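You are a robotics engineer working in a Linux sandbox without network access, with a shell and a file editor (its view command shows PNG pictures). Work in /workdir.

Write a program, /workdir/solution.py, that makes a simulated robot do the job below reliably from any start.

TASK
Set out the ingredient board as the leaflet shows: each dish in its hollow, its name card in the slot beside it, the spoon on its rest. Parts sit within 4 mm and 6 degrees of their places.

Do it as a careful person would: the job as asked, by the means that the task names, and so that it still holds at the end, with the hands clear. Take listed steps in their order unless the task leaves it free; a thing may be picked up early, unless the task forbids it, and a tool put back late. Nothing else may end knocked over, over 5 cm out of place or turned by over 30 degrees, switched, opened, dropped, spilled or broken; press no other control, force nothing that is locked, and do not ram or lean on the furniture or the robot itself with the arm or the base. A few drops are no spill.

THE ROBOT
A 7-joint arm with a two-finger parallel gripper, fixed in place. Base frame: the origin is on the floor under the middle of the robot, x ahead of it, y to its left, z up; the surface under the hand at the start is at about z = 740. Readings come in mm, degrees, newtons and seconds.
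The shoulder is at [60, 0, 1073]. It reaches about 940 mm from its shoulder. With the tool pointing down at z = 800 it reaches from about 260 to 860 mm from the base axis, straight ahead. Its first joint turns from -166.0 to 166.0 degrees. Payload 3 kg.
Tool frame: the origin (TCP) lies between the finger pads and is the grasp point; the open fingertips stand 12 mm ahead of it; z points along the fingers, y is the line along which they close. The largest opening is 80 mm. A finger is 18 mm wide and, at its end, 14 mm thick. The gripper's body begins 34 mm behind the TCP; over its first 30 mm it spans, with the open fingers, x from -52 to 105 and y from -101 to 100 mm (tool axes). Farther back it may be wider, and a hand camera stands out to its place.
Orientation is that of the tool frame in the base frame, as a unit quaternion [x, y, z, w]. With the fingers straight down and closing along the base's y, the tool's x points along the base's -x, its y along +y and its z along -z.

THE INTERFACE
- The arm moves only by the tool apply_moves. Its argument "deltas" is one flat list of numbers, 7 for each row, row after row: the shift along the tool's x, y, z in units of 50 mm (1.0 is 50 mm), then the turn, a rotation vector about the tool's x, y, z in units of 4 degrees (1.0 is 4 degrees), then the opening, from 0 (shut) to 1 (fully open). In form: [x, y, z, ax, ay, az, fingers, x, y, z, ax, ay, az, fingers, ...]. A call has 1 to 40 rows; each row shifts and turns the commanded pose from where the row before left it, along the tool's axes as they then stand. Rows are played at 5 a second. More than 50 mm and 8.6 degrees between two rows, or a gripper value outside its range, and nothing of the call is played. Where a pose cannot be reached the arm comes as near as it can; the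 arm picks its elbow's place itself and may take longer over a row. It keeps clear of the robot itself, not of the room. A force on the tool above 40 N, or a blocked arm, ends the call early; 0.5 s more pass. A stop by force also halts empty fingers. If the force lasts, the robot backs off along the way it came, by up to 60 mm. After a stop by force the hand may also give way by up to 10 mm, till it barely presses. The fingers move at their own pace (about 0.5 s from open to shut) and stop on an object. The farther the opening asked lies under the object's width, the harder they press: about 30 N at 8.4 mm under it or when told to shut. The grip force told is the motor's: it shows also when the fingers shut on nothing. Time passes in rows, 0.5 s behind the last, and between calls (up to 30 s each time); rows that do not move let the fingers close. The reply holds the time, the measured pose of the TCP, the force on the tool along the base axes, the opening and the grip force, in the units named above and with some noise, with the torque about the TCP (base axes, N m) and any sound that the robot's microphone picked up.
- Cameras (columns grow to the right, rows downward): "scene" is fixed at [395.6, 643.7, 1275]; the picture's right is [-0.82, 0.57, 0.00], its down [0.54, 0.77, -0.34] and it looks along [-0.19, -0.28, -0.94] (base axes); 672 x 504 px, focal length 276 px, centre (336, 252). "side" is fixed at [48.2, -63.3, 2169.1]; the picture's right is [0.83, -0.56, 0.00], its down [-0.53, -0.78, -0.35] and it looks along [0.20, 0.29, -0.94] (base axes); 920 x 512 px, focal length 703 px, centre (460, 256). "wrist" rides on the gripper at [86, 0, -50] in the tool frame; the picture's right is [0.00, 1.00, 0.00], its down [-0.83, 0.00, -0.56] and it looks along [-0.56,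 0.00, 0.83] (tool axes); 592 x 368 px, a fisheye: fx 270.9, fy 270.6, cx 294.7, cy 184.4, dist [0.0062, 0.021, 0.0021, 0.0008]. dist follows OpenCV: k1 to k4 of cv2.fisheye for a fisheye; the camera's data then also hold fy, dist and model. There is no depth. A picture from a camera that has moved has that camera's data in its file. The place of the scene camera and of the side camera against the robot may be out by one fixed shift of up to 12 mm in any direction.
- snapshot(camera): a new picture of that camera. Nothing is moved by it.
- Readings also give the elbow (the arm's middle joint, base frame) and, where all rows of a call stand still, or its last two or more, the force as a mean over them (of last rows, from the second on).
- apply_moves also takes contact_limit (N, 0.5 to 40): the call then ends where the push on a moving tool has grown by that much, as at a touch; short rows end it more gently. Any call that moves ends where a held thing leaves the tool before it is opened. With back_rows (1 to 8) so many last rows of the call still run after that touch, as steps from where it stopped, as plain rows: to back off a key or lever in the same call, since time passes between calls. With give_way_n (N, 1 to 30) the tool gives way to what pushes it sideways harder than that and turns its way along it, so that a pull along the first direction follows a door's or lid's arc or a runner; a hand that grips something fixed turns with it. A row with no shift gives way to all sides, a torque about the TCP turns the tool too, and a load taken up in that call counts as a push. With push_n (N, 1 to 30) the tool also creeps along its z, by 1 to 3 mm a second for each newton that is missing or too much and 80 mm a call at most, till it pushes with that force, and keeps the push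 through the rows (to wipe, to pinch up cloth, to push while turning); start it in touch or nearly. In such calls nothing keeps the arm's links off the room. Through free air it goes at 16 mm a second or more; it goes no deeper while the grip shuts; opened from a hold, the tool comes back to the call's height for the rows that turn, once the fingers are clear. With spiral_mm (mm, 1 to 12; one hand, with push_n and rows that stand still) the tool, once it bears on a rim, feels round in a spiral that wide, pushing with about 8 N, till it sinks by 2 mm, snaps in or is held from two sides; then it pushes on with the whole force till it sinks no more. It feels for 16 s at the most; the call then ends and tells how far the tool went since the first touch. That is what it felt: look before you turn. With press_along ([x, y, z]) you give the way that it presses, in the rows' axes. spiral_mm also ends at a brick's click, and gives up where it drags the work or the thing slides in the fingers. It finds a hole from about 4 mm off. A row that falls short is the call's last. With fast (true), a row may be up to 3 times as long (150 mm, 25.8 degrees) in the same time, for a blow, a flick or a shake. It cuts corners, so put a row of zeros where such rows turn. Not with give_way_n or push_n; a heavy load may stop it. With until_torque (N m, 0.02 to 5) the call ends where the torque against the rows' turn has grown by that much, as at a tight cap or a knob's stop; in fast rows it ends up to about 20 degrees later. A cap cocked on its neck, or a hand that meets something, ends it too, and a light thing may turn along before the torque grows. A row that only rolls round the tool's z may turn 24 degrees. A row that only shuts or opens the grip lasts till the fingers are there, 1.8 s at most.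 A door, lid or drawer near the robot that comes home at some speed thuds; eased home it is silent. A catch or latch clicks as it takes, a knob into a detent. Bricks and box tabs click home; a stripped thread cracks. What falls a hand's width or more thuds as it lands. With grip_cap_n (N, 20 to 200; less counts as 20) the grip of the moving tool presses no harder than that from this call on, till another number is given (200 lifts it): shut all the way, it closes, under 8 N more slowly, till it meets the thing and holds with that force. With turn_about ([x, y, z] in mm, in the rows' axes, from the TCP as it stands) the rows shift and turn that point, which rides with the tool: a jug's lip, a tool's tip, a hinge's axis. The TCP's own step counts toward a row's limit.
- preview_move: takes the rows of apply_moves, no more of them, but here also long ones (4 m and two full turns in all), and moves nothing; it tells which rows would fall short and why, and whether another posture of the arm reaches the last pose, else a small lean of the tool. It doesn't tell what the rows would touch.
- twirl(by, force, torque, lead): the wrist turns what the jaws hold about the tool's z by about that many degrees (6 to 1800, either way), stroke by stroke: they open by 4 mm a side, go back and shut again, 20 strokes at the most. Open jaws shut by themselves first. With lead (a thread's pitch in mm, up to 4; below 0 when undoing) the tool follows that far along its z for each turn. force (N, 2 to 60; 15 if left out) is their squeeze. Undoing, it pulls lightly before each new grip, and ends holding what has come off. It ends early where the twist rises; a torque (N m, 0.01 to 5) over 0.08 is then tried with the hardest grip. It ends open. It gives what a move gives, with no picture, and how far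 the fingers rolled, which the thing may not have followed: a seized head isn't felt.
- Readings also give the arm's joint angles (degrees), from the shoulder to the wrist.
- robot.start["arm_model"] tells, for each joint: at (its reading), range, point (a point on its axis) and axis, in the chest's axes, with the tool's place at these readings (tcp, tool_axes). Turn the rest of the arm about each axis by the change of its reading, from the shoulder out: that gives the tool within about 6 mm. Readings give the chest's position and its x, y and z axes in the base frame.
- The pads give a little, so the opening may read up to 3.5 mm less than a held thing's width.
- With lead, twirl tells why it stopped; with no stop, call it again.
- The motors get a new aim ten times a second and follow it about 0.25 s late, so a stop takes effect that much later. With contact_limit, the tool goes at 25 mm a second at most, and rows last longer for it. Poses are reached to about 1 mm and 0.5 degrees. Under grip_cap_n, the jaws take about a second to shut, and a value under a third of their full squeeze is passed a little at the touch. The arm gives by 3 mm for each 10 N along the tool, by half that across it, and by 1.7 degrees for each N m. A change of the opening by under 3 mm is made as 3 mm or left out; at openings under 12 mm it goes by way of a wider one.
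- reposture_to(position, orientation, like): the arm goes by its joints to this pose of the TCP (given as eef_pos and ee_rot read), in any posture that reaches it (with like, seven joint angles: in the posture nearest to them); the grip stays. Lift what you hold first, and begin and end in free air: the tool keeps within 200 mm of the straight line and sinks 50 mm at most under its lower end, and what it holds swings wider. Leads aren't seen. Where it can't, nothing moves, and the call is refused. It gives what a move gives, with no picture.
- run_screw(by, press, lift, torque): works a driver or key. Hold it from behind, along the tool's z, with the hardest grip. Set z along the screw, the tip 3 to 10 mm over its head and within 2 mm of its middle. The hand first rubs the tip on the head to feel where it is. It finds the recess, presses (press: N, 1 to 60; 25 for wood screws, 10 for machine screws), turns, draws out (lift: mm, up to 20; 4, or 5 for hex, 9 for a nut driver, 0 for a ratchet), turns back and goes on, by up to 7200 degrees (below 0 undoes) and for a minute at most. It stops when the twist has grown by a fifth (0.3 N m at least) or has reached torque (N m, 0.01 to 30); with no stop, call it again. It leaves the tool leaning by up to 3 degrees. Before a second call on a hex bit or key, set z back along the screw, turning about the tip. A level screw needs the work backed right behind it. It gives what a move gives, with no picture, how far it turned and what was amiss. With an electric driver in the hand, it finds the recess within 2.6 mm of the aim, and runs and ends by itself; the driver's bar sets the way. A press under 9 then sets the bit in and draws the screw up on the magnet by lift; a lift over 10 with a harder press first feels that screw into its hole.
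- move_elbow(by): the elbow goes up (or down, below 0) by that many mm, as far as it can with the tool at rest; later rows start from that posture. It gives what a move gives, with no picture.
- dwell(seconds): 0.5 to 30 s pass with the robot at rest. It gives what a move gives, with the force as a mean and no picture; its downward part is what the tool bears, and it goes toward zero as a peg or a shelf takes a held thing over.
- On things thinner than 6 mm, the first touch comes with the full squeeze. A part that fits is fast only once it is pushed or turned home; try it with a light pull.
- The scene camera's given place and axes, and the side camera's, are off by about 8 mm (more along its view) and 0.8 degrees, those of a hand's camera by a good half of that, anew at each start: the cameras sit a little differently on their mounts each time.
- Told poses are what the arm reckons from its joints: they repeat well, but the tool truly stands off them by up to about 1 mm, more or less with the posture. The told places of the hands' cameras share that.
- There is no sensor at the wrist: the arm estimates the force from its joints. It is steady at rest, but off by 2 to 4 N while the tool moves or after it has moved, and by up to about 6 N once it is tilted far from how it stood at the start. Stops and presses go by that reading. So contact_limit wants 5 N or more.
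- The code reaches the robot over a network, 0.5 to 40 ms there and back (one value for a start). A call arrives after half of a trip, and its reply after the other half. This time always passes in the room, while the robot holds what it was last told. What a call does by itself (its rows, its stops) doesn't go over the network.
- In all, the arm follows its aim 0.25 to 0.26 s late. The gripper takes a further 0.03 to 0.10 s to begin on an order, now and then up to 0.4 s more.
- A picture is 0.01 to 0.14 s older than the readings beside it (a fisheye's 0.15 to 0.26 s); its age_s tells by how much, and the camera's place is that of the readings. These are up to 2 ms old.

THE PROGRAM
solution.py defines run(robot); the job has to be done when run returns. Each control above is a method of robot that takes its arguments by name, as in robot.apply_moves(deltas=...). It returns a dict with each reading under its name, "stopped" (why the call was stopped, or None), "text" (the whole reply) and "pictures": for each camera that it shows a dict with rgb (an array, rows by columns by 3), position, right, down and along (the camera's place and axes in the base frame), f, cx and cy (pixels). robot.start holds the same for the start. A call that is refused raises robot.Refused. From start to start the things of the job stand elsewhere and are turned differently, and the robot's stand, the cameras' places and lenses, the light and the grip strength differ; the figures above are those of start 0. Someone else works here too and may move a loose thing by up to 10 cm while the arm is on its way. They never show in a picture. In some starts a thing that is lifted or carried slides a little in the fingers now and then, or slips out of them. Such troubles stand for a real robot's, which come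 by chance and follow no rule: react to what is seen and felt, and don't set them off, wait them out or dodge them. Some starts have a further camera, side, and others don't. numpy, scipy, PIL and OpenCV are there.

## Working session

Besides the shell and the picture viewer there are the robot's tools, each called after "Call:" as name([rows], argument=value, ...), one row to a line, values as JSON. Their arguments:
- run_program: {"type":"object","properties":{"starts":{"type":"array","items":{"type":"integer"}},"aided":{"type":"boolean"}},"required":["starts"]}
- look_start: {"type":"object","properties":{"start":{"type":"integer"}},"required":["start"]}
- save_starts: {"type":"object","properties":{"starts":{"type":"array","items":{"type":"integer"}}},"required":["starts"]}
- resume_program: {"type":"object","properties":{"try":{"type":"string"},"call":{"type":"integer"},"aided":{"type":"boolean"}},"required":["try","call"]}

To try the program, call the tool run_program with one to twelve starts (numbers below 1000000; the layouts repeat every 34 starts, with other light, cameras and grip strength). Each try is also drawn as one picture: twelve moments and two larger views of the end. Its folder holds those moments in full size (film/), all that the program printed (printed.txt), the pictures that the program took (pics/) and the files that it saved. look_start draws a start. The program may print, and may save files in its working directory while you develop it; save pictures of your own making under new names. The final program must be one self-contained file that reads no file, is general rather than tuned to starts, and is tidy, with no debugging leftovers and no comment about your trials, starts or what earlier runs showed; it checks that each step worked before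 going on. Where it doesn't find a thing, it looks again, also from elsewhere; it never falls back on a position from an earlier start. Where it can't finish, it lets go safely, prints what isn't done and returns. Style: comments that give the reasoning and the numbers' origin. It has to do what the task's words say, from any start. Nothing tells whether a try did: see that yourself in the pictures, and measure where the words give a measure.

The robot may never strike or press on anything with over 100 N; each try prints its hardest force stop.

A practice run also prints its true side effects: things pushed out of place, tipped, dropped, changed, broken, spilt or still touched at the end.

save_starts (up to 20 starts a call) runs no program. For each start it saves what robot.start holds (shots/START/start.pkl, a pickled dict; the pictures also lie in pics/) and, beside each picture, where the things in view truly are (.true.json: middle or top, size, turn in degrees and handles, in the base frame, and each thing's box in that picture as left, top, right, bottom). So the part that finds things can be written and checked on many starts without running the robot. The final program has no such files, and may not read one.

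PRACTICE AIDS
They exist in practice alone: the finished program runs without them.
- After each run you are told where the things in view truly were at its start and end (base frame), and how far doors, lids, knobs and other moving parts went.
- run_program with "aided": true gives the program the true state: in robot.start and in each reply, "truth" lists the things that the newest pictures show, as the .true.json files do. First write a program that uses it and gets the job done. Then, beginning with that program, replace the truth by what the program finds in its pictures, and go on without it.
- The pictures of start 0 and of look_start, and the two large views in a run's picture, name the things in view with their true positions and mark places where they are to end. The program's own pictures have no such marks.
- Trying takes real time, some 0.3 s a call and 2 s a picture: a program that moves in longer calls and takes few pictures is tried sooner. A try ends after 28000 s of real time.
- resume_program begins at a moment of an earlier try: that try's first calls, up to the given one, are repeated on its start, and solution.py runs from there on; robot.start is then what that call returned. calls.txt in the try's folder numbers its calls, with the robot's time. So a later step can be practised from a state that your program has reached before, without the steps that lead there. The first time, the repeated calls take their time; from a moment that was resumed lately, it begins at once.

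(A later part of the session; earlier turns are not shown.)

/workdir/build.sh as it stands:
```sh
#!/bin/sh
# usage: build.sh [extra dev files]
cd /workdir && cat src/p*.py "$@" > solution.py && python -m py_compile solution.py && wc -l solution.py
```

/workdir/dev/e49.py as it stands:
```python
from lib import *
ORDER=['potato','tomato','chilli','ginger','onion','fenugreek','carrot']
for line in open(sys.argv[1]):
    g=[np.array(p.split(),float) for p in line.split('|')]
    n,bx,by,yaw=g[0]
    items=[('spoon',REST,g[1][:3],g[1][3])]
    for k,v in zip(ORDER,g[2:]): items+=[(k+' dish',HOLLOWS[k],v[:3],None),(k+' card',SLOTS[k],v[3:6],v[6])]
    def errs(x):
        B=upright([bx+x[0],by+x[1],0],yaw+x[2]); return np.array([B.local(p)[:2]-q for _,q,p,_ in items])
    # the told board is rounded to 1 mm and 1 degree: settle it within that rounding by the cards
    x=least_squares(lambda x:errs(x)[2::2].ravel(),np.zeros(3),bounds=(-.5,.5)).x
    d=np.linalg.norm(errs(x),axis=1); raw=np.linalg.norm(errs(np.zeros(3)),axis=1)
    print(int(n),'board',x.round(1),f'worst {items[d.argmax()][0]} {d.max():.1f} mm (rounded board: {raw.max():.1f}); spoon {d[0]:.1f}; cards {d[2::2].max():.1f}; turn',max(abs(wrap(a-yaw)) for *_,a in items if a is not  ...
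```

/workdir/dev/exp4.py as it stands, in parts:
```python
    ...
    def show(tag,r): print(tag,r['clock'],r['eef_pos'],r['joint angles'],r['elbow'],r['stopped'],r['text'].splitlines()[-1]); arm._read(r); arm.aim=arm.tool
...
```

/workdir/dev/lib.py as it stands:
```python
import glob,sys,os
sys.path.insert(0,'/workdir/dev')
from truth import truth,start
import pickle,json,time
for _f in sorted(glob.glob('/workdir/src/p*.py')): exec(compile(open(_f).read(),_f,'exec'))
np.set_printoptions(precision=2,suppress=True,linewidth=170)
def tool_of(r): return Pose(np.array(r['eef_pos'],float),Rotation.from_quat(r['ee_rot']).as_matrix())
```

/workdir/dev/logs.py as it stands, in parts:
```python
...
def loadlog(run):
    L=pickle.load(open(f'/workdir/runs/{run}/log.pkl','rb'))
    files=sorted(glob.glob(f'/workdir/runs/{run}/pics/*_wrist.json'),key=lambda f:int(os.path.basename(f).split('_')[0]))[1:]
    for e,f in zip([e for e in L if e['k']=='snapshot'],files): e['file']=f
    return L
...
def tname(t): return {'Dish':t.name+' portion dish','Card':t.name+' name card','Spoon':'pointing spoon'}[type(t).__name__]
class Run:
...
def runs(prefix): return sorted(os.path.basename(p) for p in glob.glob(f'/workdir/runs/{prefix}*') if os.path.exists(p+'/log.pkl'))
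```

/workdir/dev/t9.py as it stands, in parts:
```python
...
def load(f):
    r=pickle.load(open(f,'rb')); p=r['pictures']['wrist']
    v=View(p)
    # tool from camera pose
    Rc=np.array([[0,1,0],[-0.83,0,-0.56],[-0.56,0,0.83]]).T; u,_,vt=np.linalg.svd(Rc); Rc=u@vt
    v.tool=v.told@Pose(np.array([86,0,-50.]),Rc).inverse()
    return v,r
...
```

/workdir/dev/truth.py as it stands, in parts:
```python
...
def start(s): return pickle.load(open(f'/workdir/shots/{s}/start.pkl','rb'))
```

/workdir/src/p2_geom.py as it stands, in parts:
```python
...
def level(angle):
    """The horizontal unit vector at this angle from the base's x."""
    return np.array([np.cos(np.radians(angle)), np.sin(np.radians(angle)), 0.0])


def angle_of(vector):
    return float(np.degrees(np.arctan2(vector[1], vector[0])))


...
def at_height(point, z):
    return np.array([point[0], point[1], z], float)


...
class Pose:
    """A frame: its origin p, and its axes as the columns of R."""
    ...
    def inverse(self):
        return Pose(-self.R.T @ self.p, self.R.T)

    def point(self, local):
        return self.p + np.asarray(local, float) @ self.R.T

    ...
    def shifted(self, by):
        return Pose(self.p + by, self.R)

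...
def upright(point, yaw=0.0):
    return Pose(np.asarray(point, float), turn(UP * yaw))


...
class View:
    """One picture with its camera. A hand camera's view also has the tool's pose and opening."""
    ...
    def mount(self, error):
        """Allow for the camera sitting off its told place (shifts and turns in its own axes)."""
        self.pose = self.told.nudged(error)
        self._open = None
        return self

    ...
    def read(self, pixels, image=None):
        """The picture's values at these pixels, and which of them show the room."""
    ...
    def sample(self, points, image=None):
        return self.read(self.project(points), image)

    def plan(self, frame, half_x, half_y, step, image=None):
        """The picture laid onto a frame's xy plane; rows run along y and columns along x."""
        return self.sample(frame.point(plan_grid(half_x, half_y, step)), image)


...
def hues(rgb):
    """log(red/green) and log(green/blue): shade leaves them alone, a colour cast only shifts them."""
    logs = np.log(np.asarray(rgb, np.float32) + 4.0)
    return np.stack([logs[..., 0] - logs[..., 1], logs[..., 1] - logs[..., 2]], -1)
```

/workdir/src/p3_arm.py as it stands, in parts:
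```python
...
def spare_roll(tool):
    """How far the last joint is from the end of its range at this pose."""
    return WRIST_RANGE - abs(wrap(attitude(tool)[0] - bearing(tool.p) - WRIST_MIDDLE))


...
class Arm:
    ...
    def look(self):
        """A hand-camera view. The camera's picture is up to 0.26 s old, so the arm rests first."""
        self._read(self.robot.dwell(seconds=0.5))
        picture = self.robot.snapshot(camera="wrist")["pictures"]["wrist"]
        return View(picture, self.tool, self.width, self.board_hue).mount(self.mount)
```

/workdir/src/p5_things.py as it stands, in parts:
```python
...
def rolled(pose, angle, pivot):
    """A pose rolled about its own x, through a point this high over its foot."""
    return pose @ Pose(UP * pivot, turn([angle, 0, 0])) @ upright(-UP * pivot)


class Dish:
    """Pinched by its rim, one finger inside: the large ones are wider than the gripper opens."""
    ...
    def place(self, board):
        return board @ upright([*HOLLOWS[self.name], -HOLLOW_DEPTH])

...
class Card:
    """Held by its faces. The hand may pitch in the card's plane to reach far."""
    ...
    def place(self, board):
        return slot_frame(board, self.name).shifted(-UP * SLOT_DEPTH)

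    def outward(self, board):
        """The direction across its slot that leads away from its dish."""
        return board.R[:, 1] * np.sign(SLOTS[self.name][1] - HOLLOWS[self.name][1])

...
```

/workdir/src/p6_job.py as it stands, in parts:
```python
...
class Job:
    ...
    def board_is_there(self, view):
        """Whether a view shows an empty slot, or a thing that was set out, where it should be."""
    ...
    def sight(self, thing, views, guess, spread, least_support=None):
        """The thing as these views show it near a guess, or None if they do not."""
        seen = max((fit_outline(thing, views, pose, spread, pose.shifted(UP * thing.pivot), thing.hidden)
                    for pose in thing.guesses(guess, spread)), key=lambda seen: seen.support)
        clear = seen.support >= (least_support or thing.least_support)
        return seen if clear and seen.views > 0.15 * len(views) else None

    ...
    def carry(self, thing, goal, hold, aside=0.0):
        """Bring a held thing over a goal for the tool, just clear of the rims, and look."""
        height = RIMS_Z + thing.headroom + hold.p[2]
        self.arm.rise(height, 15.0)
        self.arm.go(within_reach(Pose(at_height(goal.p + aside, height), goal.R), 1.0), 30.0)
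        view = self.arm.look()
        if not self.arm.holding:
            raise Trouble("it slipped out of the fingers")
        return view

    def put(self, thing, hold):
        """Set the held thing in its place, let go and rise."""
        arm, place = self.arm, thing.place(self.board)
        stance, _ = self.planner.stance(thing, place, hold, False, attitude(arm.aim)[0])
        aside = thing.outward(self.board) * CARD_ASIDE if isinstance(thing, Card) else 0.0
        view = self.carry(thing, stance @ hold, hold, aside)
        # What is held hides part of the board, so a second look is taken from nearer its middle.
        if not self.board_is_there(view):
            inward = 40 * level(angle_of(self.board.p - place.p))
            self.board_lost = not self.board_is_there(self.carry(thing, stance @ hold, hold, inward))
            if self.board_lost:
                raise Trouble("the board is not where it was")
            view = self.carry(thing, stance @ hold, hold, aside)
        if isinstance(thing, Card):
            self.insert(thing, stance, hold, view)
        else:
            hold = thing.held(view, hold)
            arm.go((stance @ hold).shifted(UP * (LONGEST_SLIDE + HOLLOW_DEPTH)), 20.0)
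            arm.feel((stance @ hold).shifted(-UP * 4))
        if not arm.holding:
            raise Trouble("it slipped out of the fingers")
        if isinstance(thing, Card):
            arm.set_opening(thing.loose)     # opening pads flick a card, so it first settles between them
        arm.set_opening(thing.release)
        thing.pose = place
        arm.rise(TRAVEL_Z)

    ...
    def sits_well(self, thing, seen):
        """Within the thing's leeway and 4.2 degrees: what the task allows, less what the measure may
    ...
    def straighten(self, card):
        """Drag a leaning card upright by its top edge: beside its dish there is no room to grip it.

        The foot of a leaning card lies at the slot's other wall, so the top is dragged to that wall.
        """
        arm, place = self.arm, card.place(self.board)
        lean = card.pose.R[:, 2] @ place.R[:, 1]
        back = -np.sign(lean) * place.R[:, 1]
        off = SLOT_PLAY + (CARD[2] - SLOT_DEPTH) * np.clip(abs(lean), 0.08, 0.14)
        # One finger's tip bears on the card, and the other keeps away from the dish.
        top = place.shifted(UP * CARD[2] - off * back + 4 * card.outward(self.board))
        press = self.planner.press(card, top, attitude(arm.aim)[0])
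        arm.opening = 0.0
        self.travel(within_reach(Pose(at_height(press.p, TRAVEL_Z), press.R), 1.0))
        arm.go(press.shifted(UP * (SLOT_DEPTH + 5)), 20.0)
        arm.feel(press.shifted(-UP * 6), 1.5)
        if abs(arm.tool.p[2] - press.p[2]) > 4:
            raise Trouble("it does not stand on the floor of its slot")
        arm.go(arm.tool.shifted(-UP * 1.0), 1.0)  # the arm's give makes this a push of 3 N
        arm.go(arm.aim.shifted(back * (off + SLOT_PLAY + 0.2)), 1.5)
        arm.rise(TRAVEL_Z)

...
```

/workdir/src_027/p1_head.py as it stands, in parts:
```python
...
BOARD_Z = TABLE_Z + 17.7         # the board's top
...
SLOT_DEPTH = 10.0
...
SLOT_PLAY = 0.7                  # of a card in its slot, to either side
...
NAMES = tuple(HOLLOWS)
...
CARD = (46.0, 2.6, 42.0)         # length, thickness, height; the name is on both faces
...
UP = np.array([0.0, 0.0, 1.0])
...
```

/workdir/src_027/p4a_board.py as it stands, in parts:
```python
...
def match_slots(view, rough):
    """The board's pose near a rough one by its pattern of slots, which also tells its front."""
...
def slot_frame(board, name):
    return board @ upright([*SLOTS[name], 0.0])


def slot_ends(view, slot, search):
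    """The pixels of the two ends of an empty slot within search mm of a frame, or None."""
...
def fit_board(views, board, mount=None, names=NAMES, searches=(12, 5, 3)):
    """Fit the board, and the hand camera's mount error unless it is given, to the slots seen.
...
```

View /workdir/v/s.png

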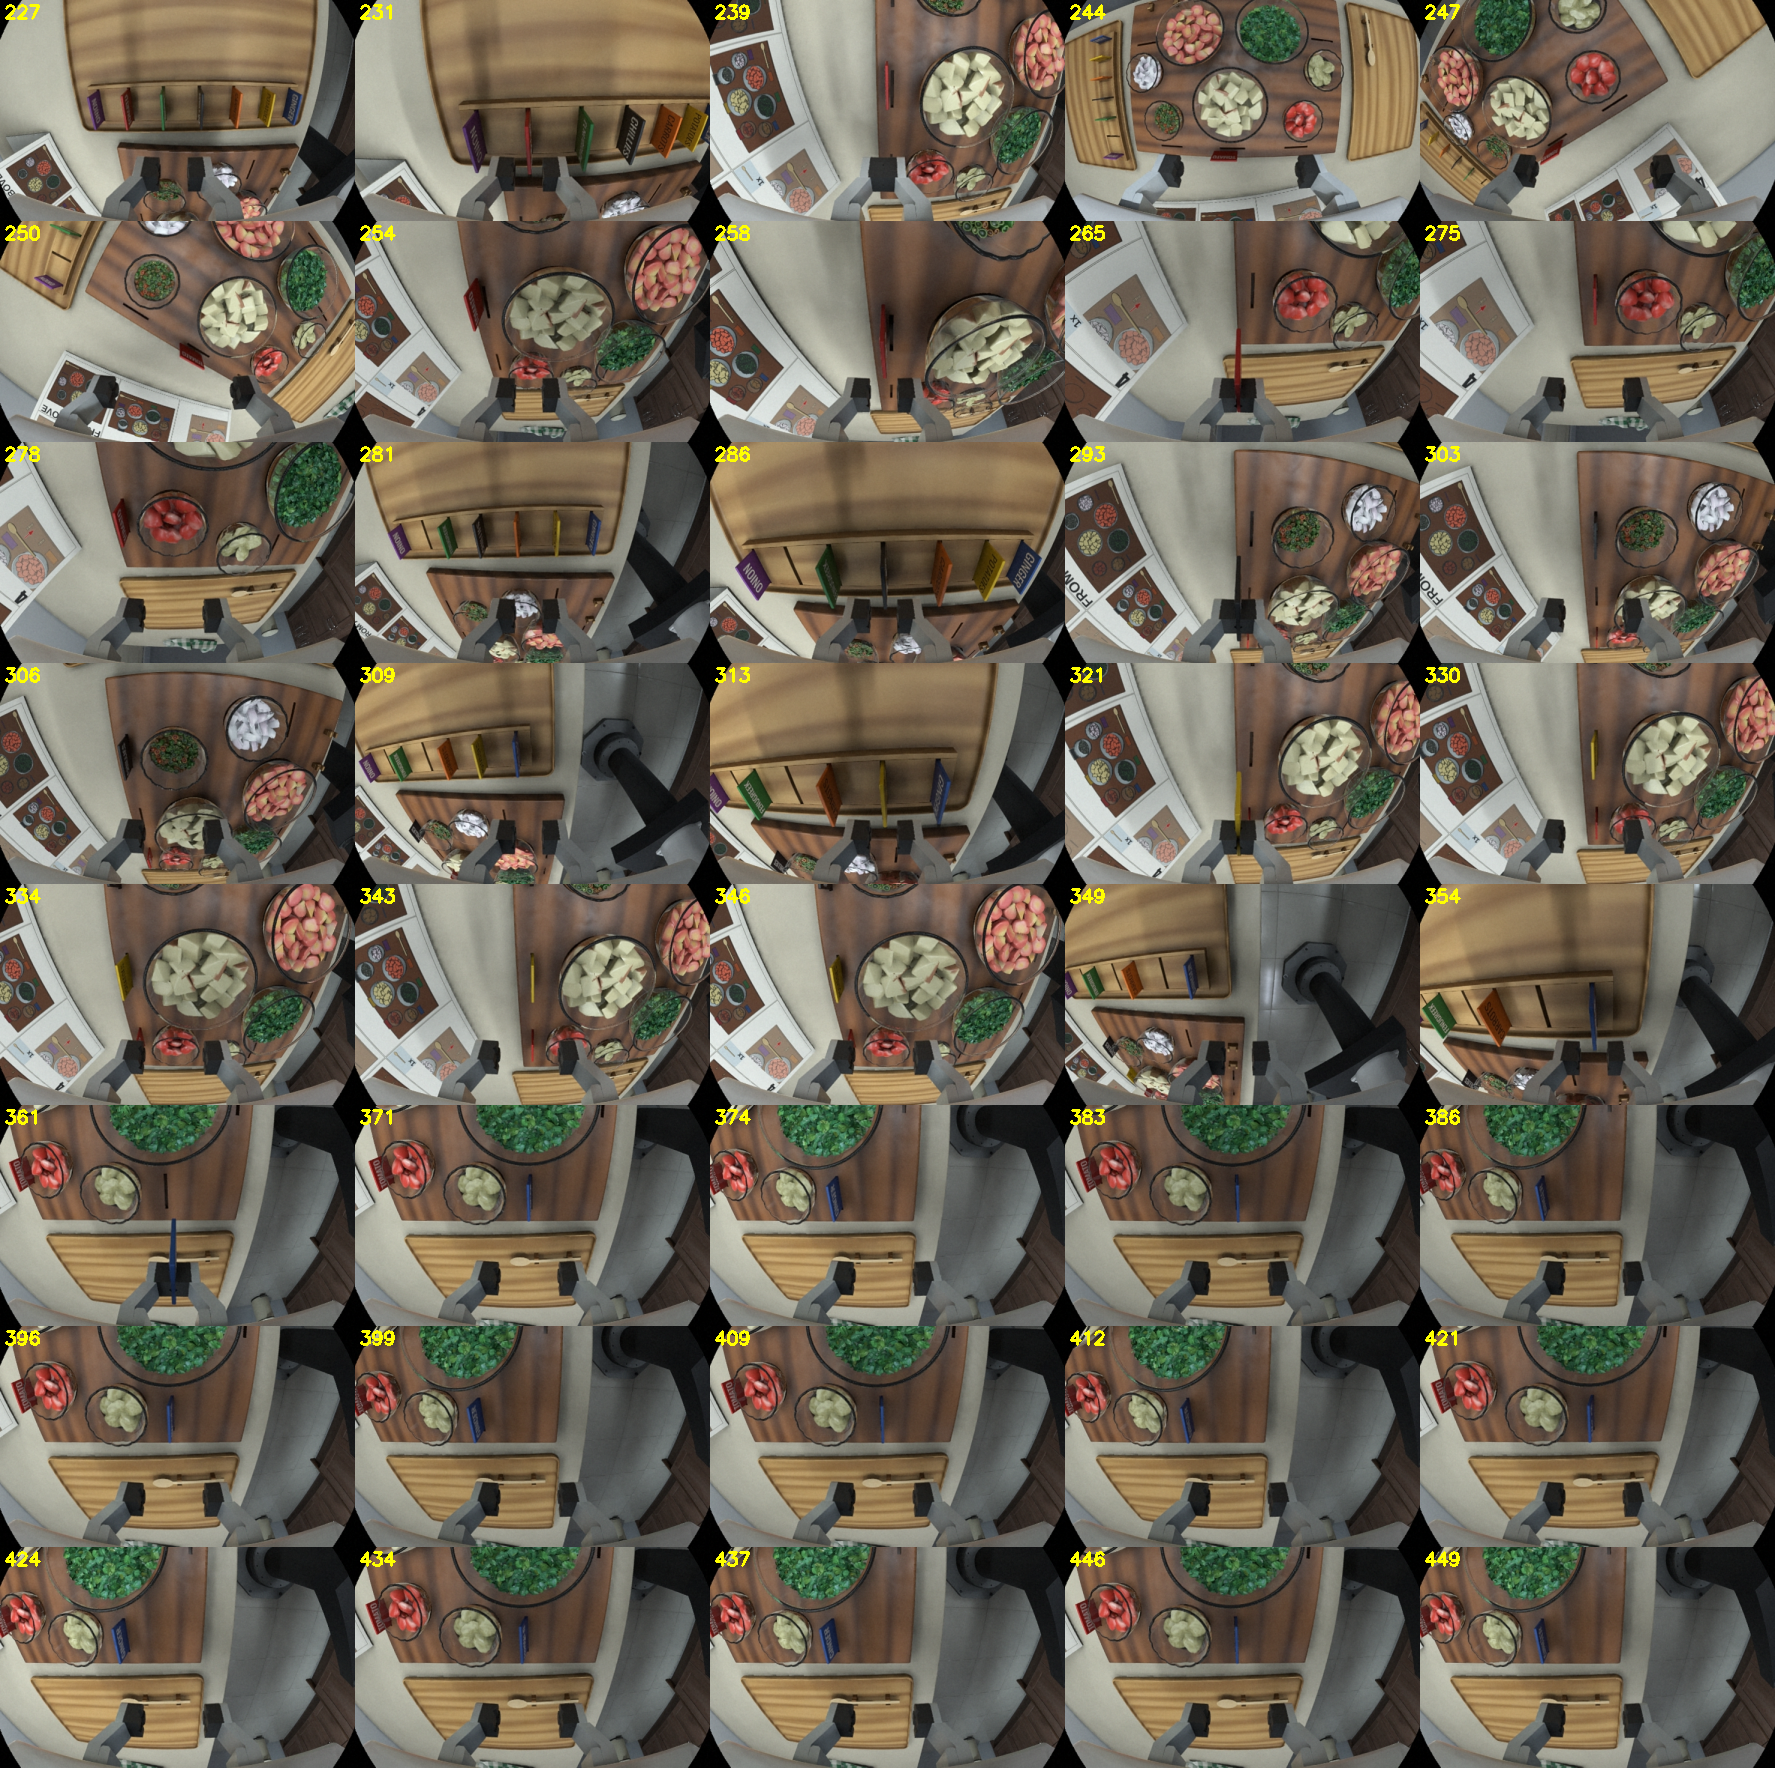

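```bash
cd /workdir && cp solution.py solution_030.py && rm -rf src_030 && cp -r src src_030 && ./build.sh dev/spy.py && cd dev && cat > ends031.txt <<'EOF'
1022 396 425 -45 | 398 214 768 -46 | 440 468 775 500 526 769 -45 | 371 574 769 411 616 769 -45 | 546 396 769 587 437 769 -45 | 277 539 769 227 502 769 -45 | 510 305 769 472 254 769 -46 | 300 428 775 253 361 769 -45 | 398 330 775 327 286 769 -45
1024 421 -386 46 | 632 -381 768 45 | 378 -344 775 316 -285 769 46 | 271 -415 769 230 -374 769 46 | 446 -237 769 405 -194 769 46 | 309 -507 769 346 -557 769 46 | 539 -271 769 590 -308 769 46 | 421 -481 775 486 -528 769 45 | 516 -383 775 560 -453 769 46
1027 511 402 -48 | 502 191 768 -48 | 554 440 775 618 499 769 -48 | 492 553 769 536 592 769 -48 | 659 366 769 702 405 769 -48 | 399 523 769 345 487 769 -48 | 618 277 769 578 227 769 -48 | 416 409 775 366 346 769 -48 | 507 308 775 435 266 769 -48
1029 439 248 -45 | 443 36 768 -45 | 482 290 775 541 351 769 -45 | 412 397 769 452 439 769 -45 | 590 221 769 631 262 769 -45 | 320 363 769 269 324 769 -45 | 553 128 769 516 78 769 -45 | 345 251 775 297 183 769 -45 | 441 152 775 371 109 769 -45
1031 576 392 -42 | 590 182 768 -42 | 615 436 775 674 499 769 -42 | 543 541 769 581 583 769 -42 | 727 371 769 766 415 769 -42 | 453 500 769 402 461 769 -42 | 695 280 769 661 225 769 -43 | 481 389 775 437 321 769 -43 | 583 297 775 515 249 769 -42
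1032 421 459 -44 | 427 248 768 -45 | 462 501 775 522 563 769 -44 | 392 608 769 433 650 769 -44 | 572 434 769 613 475 769 -45 | 301 573 769 251 534 769 -44 | 538 342 769 501 289 769 -44 | 326 460 775 280 394 769 -44 | 423 364 775 355 320 769 -44
1035 469 421 -44 | 479 211 768 -44 | 510 464 775 569 526 769 -44 | 439 570 769 478 612 769 -44 | 621 397 769 660 440 769 -43 | 349 532 769 297 493 769 -43 | 585 305 769 550 253 769 -43 | 375 422 775 329 354 769 -44 | 475 327 775 405 281 769 -44
1037 468 417 131 | 478 626 768 131 | 423 378 775 360 320 769 131 | 485 266 769 442 227 769 131 | 320 454 769 277 415 769 131 | 578 295 769 633 330 769 132 | 362 544 769 403 592 769 131 | 563 410 775 614 472 769 131 | 471 513 775 545 551 769 132
1040 299 405 -43 | 310 195 768 -43 | 339 451 775 397 512 769 -43 | 267 555 769 307 596 769 -43 | 450 383 769 490 425 769 -43 | 178 516 769 127 476 769 -43 | 418 290 769 382 238 769 -43 | 204 405 775 160 336 769 -43 | 303 309 775 235 264 769 -43
1041 512 386 -46 | 512 175 768 -46 | 555 427 775 616 486 769 -46 | 489 536 769 529 577 769 -46 | 662 355 769 703 396 769 -46 | 397 503 769 344 466 769 -46 | 624 266 769 586 214 769 -46 | 417 389 775 369 325 769 -46 | 512 291 775 441 250 769 -46
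1042 424 371 -46 | 422 160 768 -46 | 466 414 775 529 472 769 -46 | 399 522 769 442 561 769 -46 | 574 342 769 616 381 769 -46 | 307 487 769 255 451 769 -46 | 537 249 769 498 200 769 -46 | 329 376 775 281 310 769 -46 | 424 278 775 354 234 769 -46
EOF
python e49.py ends031.txt; cd ..; for r in runs/030* runs/031*; do echo -n "$(basename $r):$(ls $r/pics/*_wrist.png | wc -l) "; done
```

```text
1624 solution.py
1022 board [-0.3 -0.5 -0.4] worst potato dish 2.1 mm (rounded board: 2.9); spoon 0.7; cards 1.4; turn 1.0 z [768, 769, 775]
1024 board [-0.  -0.5 -0.4] worst ginger dish 1.5 mm (rounded board: 3.1); spoon 1.0; cards 1.4; turn 1.0 z [768, 769, 775]
1027 board [-0.5 -0.5 -0.2] worst potato dish 1.9 mm (rounded board: 2.7); spoon 1.3; cards 1.3; turn 0.0 z [768, 769, 775]
1029 board [-0.4 -0.5  0.1] worst fenugreek dish 2.1 mm (rounded board: 1.8); spoon 1.1; cards 1.3; turn 0.0 z [768, 769, 775]
1031 board [-0.3 -0.5 -0.3] worst chilli dish 1.5 mm (rounded board: 2.9); spoon 0.6; cards 1.3; turn 1.0 z [768, 769, 775]
1032 board [ 0.2 -0.2 -0.4] worst tomato dish 1.7 mm (rounded board: 2.1); spoon 0.9; cards 1.0; turn 1.0 z [768, 769, 775]
1035 board [-0.2 -0.3  0.5] worst carrot dish 2.0 mm (rounded board: 2.5); spoon 0.8; cards 1.0; turn 1.0 z [768, 769, 775]
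1037 board [0.5 0.2 0.4] worst spoon 1.7 mm (rounded board: 2.4); spoon 1.7; cards 1.2; turn 1.0 z [768, 769, 775]
1040 board [-0.2 -0.3 -0.1] worst potato dish 2.5 mm (rounded board: 2.3); spoon 0.7; cards 1.5; turn 0.0 z [768, 769, 775]
1041 board [-0.4 -0.2 -0.1] worst ginger dish 1.7 mm (rounded board: 2.2); spoon 0.3; cards 1.1; turn 0.0 z [768, 769, 775]
1042 board [-0.  -0.2 -0.1] worst spoon 2.3 mm (rounded board: 2.7); spoon 2.3; cards 0.8; turn 0.0 z [768, 769, 775]
030_start1020:92 030_start1021:92 030_start1023:95 030_start1025:87 030_start1026:90 030_start1028:95 030_start1030:87 030_start1033:96 030_start1034:89 030_start1036:87 030_start1038:93 030_start1039:92 031_start1022:93 031_start1024:151 031_start1027:107 031_start1029:91 031_start1031:95 031_start1032:87 031_start1035:87 031_start1037:91 031_start1040:91 031_start1041:89 031_start1042:89 
```

Call:
run_program(starts=[1027], aided=true)

```text
start 1027: the program ran to its end; ended at 633 s after 440 calls; force stops 0; side effects: none; picture: runs/032_start1027/film.png
truly, at the start (base frame, mm): ingredient board middle [511.0, 402.0, 756.0], turned -48.0 degrees; pointing spoon middle [241.0, 569.0, 754.0], turned 44.0 degrees; potato portion dish middle [253.0, 782.0, 771.0], turned -10.0 degrees; potato name card middle [675.0, 142.0, 765.0], turned -45.0 degrees; tomato portion dish middle [822.0, 81.0, 765.0], turned 124.0 degrees; tomato name card middle [805.0, 272.0, 765.0], turned -45.0 degrees; chilli portion dish middle [400.0, 728.0, 765.0], turned -46.0 degrees; chilli name card middle [740.0, 207.0, 765.0], turned -45.0 degrees; ginger portion dish middle [740.0, 26.0, 765.0], turned -45.0 degrees; ginger name card middle [643.0, 110.0, 765.0], turned -45.0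 degrees; onion portion dish middle [322.0, 654.0, 765.0], turned -46.0 degrees; onion name card middle [838.0, 305.0, 765.0], turned -45.0 degrees; fenugreek portion dish middle [907.0, 193.0, 771.0], turned -45.0 degrees; fenugreek name card middle [773.0, 240.0, 765.0], turned -45.0 degrees; carrot portion dish middle [128.0, 650.0, 771.0], turned 33.0 degrees; carrot name card middle [708.0, 175.0, 765.0], turned -45.0 degrees
truly, at the end (base frame, mm): ingredient board middle [511.0, 402.0, 756.0], turned -48.0 degrees; pointing spoon middle [503.0, 191.0, 768.0], turned -48.0 degrees; potato portion dish middle [556.0, 442.0, 775.0], turned -9.0 degrees; potato name card middle [619.0, 498.0, 769.0], turned -48.0 degrees; tomato portion dish middle [492.0, 555.0, 769.0], turned 120.0 degrees; tomato name card middle [536.0, 592.0, 769.0], turned -48.0 degrees; chilli portion dish middle [660.0, 366.0, 769.0], turned -26.0 degrees; chilli name card middle [703.0, 405.0, 769.0], turned -48.0 degrees; ginger portion dish middle [400.0, 522.0, 769.0], turned -45.0 degrees; ginger name card middle [345.0, 488.0, 769.0], turned -48.0 degrees; onion portion dish middle [617.0, 276.0, 769.0], turned -45.0 degrees; onion name card middle [577.0, 228.0, 769.0], turned -48.0 degrees; fenugreek portion dish middle [416.0, 409.0, 775.0], turned -45.0 degrees; fenugreek name card middle [366.0, 346.0, 769.0], turned -48.0 degrees; carrot portion dish middle [507.0, 306.0, 775.0], turned 34.0 degrees; carrot name card middle [435.0, 267.0, 769.0], turned -48.0 degrees
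  ~~ slide 87 set_out/put/carry onion dish [-0.0, -0.0, 5.0] tilt 0 w 3.6
  ~~ slide 107 set_out/take ginger dish [-1.0, -0.0, 4.0] tilt 0 w 3.6
  ~~ slide 204 set_out/put/carry chilli card [-0.0, -0.0, 6.0] tilt 1 w 2.3
  >> 206 set_out/put/insert/grip_afresh chilli card
  >> 305 set_out/inspect/straighten onion card
  >> 317 set_out/inspect/straighten onion card
The board is set out.
calls 440 clock 633.2
```

```bash
cd /workdir/dev && cat > plain.py <<'EOF'
from logs import *
# views of a run that has no spy log
_s=pickle.load(open('/workdir/shots/0/start.pkl','rb')); _v=View(_s['pictures']['wrist']); CAM=tool_of(_s).inverse()@_v.told
class J(Job):
    def __init__(s): s.not_there=[]; s.done=[]; s.cards=[Card(n) for n in NAMES]
class Plain:
    def __init__(s,run,board):
        s.run=run; s.m=np.zeros(6); s.hue=np.zeros(2)
        s.ns=sorted(int(os.path.basename(p).split('_')[0]) for p in glob.glob(f'/workdir/runs/{run}/pics/*_wrist.png'))[1:]
        V=[s.view(n) for n in s.ns[:6]]; B=match_slots(V[0],upright([board[0],board[1],BOARD_Z],board[2]))
        s.B,s.m,_=fit_board(V,B); rgb,seen=V[0].plan(s.B,200,150,4); s.hue=np.median(hues(rgb[seen]),0)
        s.job=J(); s.job.board=s.B
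    def view(s,n,opening=80.0):
        f=f'/workdir/runs/{s.run}/pics/{n:03d}_wrist'; j=json.load(open(f+'.json')); j['rgb']=cv2.imread(f+'.png')[:,:,::-1]
        return View(j,View(j).told@CAM.inverse(),opening,s.hue).mount(s.m)
EOF
cat > e50.py <<'EOF'
from plain import *
P=Plain('031_start1027',(511,402,-48)); c=Card('ginger'); pl=c.place(P.B)
for a,b in ((371,374),(383,386),(396,399),(409,412),(421,424),(434,437),(446,449)):
    V=[P.view(a,40),P.view(b,40)]; s=P.job.sight(c,V,pl,c.seated,c.seated_support); off=pl.inverse()@s.pose
    print(a,'lean',round(np.degrees(off.R[1,2]),1),'foot',off.p.round(1),'top',off.point(UP*42).round(1),round(s.support,2),'tool tilt',round(V[0].tool.tilt))
print('outward',pl.R[:,1]@c.outward(P.B))
import collections
for run in [r for a in ('01[6-9]','02','03') for r in runs(a)]:
    L=loadlog(run); out=collections.defaultdict(list); prev=None
    for i,e in enumerate(L):
        st='straighten' in e['tag']
        if st and not (i and 'straighten' in L[i-1]['tag']):
            n=e['tag'].split()[1]; k=n+' name card'
            j=i
            while j+1<len(L) and 'straighten' in L[j+1]['tag']: j+=1
            B=Pose(*[x['board'] for x in L[:i] if 'board' in x][-1]); pl=Card(n).place(B); o=Card(n).outward(B)
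            f=lambda e:(e['T'][k]['tilt'],round(float((e['T'][k]['centre']-pl.p)@o),1))
            out[n].append((f(L[i]),f(L[min(j+3,len(L)-1)])[0]))
    if out: print(run,dict(out))
EOF
python e50.py; sed -n 371,400p ../runs/031_start1027/calls.txt
```

```text
371 lean 4.2 foot [ 0.4 -0.1  0.1] top [ 0.3  2.9 42. ] 0.71 tool tilt 0
383 lean -4.8 foot [1.3 1.2 1.6] top [ 1.3 -2.4 43.4] 0.7 tool tilt 0
396 lean 5.5 foot [ 0.2  0.1 -0.7] top [ 0.2  4.1 41.1] 0.71 tool tilt 0
409 lean -4.6 foot [0.8 1.3 1. ] top [ 1.  -2.1 42.9] 0.69 tool tilt 0
421 lean 5.1 foot [ 0.1  0.3 -0.6] top [ 0.   4.1 41.2] 0.71 tool tilt 0
434 lean 7.7 foot [-0.2  0.2 -0.4] top [-0.3  5.8 41.2] 0.72 tool tilt 0
446 lean -4.5 foot [0.9 1.6 0.9] top [ 1.2 -1.7 42.8] 0.68 tool tilt 0
outward -1.0000000000000002
017_start11 {'tomato': [((7, 1.8), 0), ((8, -1.7), 8), ((8, -2.5), 8), ((8, -2.5), 0)], 'potato': [((8, 2.5), 0), ((8, -1.8), 0)], 'chilli': [((5, 1.1), 5), ((8, 2.6), 8)], 'ginger': [((8, 2.3), 8), ((8, 1.6), 8), ((8, 2.3), 8), ((8, 2.3), 0)], 'onion': [((8, 1.8), 8), ((8, 2.5), 8), ((8, 1.8), 8)], 'fenugreek': [((8, 2.7), 8), ((8, 2.0), 8), ((8, 2.0), 8)], 'carrot': [((7, 2.5), 8), ((8, 2.5), 8), ((8, 2.5), 8), ((8, 2.5), 8), ((8, 1.7), 0)]}
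017_start40 {'tomato': [((5, 1.0), 8), ((8, 2.0), 8), ((8, 2.0), 8)], 'potato': [((6, 1.0), 0), ((8, -3.0), 8), ((8, -3.0), 0)], 'chilli': [((5, 0.0), 0), ((8, -3.0), 8), ((8, -3.0), 8), ((8, -3.0), 8)], 'onion': [((7, 3.2), 8), ((8, 3.2), 8), ((8, 3.2), 0), ((8, -0.8), 0)], 'fenugreek': [((8, 2.7), 8), ((8, 2.7), 8), ((8, 2.7), 0), ((8, -1.3), 8), ((8, -1.3), 0)], 'ginger': [((8, 1.8), 8)], 'carrot': [((8, 3.2), 8)]}
017_start41 {'carrot': [((8, -2.2), 8), ((8, -2.2), 8), ((8, -2.2), 8)]}
018_start11 {'tomato': [((8, 1.6), 3), ((8, -2.6), 7), ((7, -1.9), 3)], 'potato': [((8, 1.7), 4), ((4, -1.8), 3), ((3, 1.0), 8), ((8, -2.5), 4), ((2, -1.8), 5), ((5, 1.1), 6), ((6, -1.8), 6), ((6, 1.7), 8)], 'chilli': [((7, 1.9), 4)], 'ginger': [((8, 2.4), 0), ((5, -1.1), 3), ((3, 1.7), 4), ((4, -0.4), 4), ((4, 1.7), 6)], 'onion': [((8, 1.7), 5), ((5, -1.9), 3), ((3, 1.0), 4), ((8, -2.5), 5), ((5, 1.7), 4)], 'fenugreek': [((8, 2.1), 0), ((5, -1.4), 3)], 'carrot': [((7, 1.8), 5), ((5, -1.0), 5), ((5, 1.1), 6), ((6, -1.8), 4), ((3, -1.8), 4), ((4, 1.1), 0)]}
018_start40 {'tomato': [((5, 0.8), 3), ((8, -2.2), 0)], 'potato': [((8, 0.8), 5), ((5, -2.2), 7), ((7, -3.2), 3), ((3, 0.8), 8), ((8, -3.2), 4)], 'chilli': [((8, 0.8), 3), ((8, -3.2), 3)], 'ginger': [((8, 2.0), 4), ((4, -1.0), 5), ((5, 1.0), 0), ((8, -2.0), 5), ((5, 2.0), 4), ((4, -1.0), 4)], 'onion': [((8, 3.4), 4), ((4, 0.4), 3), ((3, 2.4), 3), ((8, -0.6), 5), ((5, 3.4), 5), ((5, 0.4), 3), ((3, 2.4), 6)], 'fenugreek': [((8, 2.9), 0), ((4, -1.1), 4)], 'carrot': [((8, 3.4), 4), ((4, -0.6), 3), ((3, 2.4), 4), ((4, -0.6), 4), ((8, 3.4), 3)]}
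019_start42 {'tomato': [((7, 1.5), 8), ((8, 2.1), 0)], 'potato': [((8, 2.4), 0)], 'chilli': [((6, 1.8), 0)], 'ginger': [((7, 1.9), 0)]}
019_start43 {'onion': [((5, -1.5), 3), ((3, 1.3), 4), ((4, -1.5), 0), ((8, 2.0), 0)], 'tomato': [((4, 1.3), 3)], 'potato': [((7, 2.0), 0)], 'chilli': [((4, 1.2), 8), ((8, 1.9), 3)], 'ginger': [((7, 2.6), 2)]}
021_start47 {'potato': [((7, -1.8), 0)]}
021_start49 {'fenugreek': [((4, 2.0), 0)]}
022_start55 {'carrot': [((8, -2.5), 8), ((8, -2.5), 0)]}
029_start70 {'potato': [((8, -2.2), 0)]}
029_start85 {'onion': [((4, -1.0), 0)]}
032_start1027 {'onion': [((2, -0.9), 3), ((3, 0.5), 0)]}
371 540.6 s apply_moves
372 544.2 s apply_moves
373 545.1 s apply_moves
374 546.9 s apply_moves
375 548.8 s apply_moves
376 550.0 s apply_moves
377 551.0 s dwell
378 551.1 s snapshot
379 552.6 s apply_moves
380 553.7 s dwell
381 553.7 s snapshot
382 555.5 s apply_moves
383 557.5 s apply_moves
384 561.1 s apply_moves
385 562.0 s apply_moves
386 563.8 s apply_moves
387 565.7 s apply_moves
388 566.9 s apply_moves
389 567.9 s dwell
390 568.0 s snapshot
391 569.5 s apply_moves
392 570.6 s dwell
393 570.6 s snapshot
394 572.4 s apply_moves
395 574.4 s apply_moves
396 577.8 s apply_moves
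397 578.7 s apply_moves
398 580.7 s apply_moves
399 582.6 s apply_moves
400 583.8 s apply_moves
```

```bash
cd /workdir/dev && cat > e51.py <<'EOF'
from logs import *
import collections
# slots that a look with a dish in the hand would have in the open, for several second looks
opts=[(0,0,0),(0,40,0),(.5,0,40),(.5,0,60),(.5,0,80),(.8,0,60),(1,0,60)]
C={o:collections.Counter() for o in opts}; roll={o:99 for o in opts}
for run in [r for a in ('021','022','023','028','029') for r in runs(a)]:
    R=Run(run)
    for e in R.snaps:
        if e['tag'].startswith('set_out/put/carry') and e['tag'].endswith('dish'):
            v=R.view(e); d=Dish(e['tag'].split()[1]); place=d.place(R.B); held=np.array(e['T'][tname(d)]['centre'])
            for o in opts:
                by=o[0]*at_height(R.B.p-place.p,0)+o[1]*level(angle_of(R.B.p-place.p))+o[2]*UP; n=0
                roll[o]=min(roll[o],spare_roll(v.tool.shifted(by)))
                for k in NAMES:
                    S=slot_frame(R.B,k); pts=S.point([[x,y,0] for x in (-28,0,28) for y in (-6,6)])-by
                    if not v.sample(pts)[1].all(): continue
                    ray=pts-v.pose.p; dist=np.linalg.norm(ray,axis=1); ray/=dist[:,None]
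                    if np.linalg.norm(np.cross(ray,held-v.pose.p),axis=1).min()<d.size.radius+6: continue
                    if dist.mean()<330 and -ray[:,2].mean()>0.6: n+=1
                C[o][n]+=1
for o in opts: print(o,sorted(C[o].items()),round(roll[o]))
EOF
python e51.py
```

```text
(0, 0, 0) [(0, 48), (1, 129), (2, 46), (3, 22)] 73
(0, 40, 0) [(0, 36), (1, 172), (2, 34), (3, 3)] 78
(0.5, 0, 40) [(0, 10), (1, 123), (2, 77), (3, 35)] 83
(0.5, 0, 60) [(0, 4), (1, 120), (2, 83), (3, 38)] 83
(0.5, 0, 80) [(0, 8), (1, 139), (2, 78), (3, 20)] 83
(0.8, 0, 60) [(1, 88), (2, 101), (3, 55), (4, 1)] 85
(1, 0, 60) [(1, 62), (2, 92), (3, 91)] 82
```

```bash
cd /workdir && python - <<'EOF'
def sub(path, old, new):
    s=open(path).read(); assert s.count(old)==1,(path,old,s.count(old)); open(path,'w').write(s.replace(old,new))
J='src/p6_job.py'
sub(J,'''        """Bring a held thing over a goal for the tool, just clear of the rims, and look."""
''','''        """Bring a held thing just clear of the rims over a goal for the tool, or aside of that, and look."""
''')
sub(J,'''Pose(at_height(goal.p + aside, height), goal.R), 1.0), 30.0)''','''Pose(at_height(goal.p, height) + aside, goal.R), 1.0), 30.0)''')
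sub(J,'''        # What is held hides part of the board, so a second look is taken from nearer its middle.
        if not self.board_is_there(view):
            inward = 40 * level(angle_of(self.board.p - place.p))
            self.board_lost = not self.board_is_there(self.carry(thing, stance @ hold, hold, inward))
''','''        # What is held can hide the slots near by. From 50 mm higher over the middle, some always show.
        if not self.board_is_there(view):
            to_middle = self.board.p - place.p + UP * 50
            self.board_lost = not self.board_is_there(self.carry(thing, stance @ hold, hold, to_middle))
''')
sub(J,'''        The foot of a leaning card lies at the slot's other wall, so the top is dragged to that wall.
        """
        arm, place = self.arm, card.place(self.board)
        lean = card.pose.R[:, 2] @ place.R[:, 1]
        back = -np.sign(lean) * place.R[:, 1]
        off = SLOT_PLAY + (CARD[2] - SLOT_DEPTH) * np.clip(abs(lean), 0.08, 0.14)
''','''        It leans on the slot's edge, by 0.07 with its foot in the middle and 0.14 with it at the other
        wall. The foot stays where it is, so the top is dragged to over the foot.
        """
        arm, place = self.arm, card.place(self.board)
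        slope = card.pose.R[:, 2] @ place.R[:, 1]
        back, lean = -np.sign(slope) * place.R[:, 1], np.clip(abs(slope), 0.07, 0.14)
        off = SLOT_PLAY + (CARD[2] - SLOT_DEPTH) * lean
''')
sub(J,'''back * (off + SLOT_PLAY + 0.2)), 1.5)''','''back * CARD[2] * lean), 1.5)''')
EOF
cat > dev/lean.py <<'EOF'

# practice only: force the second look, and tip each card over once
_there=Job.board_is_there; _carry=Job.carry; _inspect=Job.inspect; _put=Job.put
def _p(self,thing,hold):
    self.looks=0
    try: return _put(self,thing,hold)
    finally: self.looks=9
def _t(self,view):
    self.looks=getattr(self,'looks',9)+1
    if self.looks==1: return False
    if self.looks==2:
        a=sum(slot_ends(view,slot_frame(self.board,c.name),3.0) is not None for c in self.cards if c not in self.done)
        near=sorted(self.done,key=lambda t:np.linalg.norm(t.place(self.board).p-view.tool.p))[:4]
        b=sum(bool(self.sits_well(t,self.sight(t,[view],t.place(self.board),t.standing))) for t in near)
        self.__dict__.setdefault('counts',[]).append((a,b))
        if len(self.counts)==15: print('second looks',self.counts)
    return _there(self,view)
_straighten=Job.straighten
def _s(self,card):
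    spy=self.arm.robot; k=tname(card); pl=card.place(self.board)
    m=np.degrees(card.pose.R[:,2]@pl.R[:,1]); t0=spy.T[k]['tilt']
    _straighten(self,card); self.arm.look()
    print(f'  drag {card.name} measured {m:.1f} true {t0} -> {spy.T[k]["tilt"]}')
def _i(self,thing):
    tipped=self.__dict__.setdefault('tipped',[])
    if isinstance(thing,Card) and thing not in tipped:
        tipped.append(thing); pl=thing.place(self.board)
        thing.pose=rolled(pl,(8,-8,-6,6)[len(tipped)%4],5); _straighten(self,thing)
    return _inspect(self,thing)
Job.board_is_there=_t; Job.put=_p; Job.inspect=_i; Job.straighten=_s
EOF
./build.sh dev/spy.py dev/lean.py
```

```text
1655 solution.py
```

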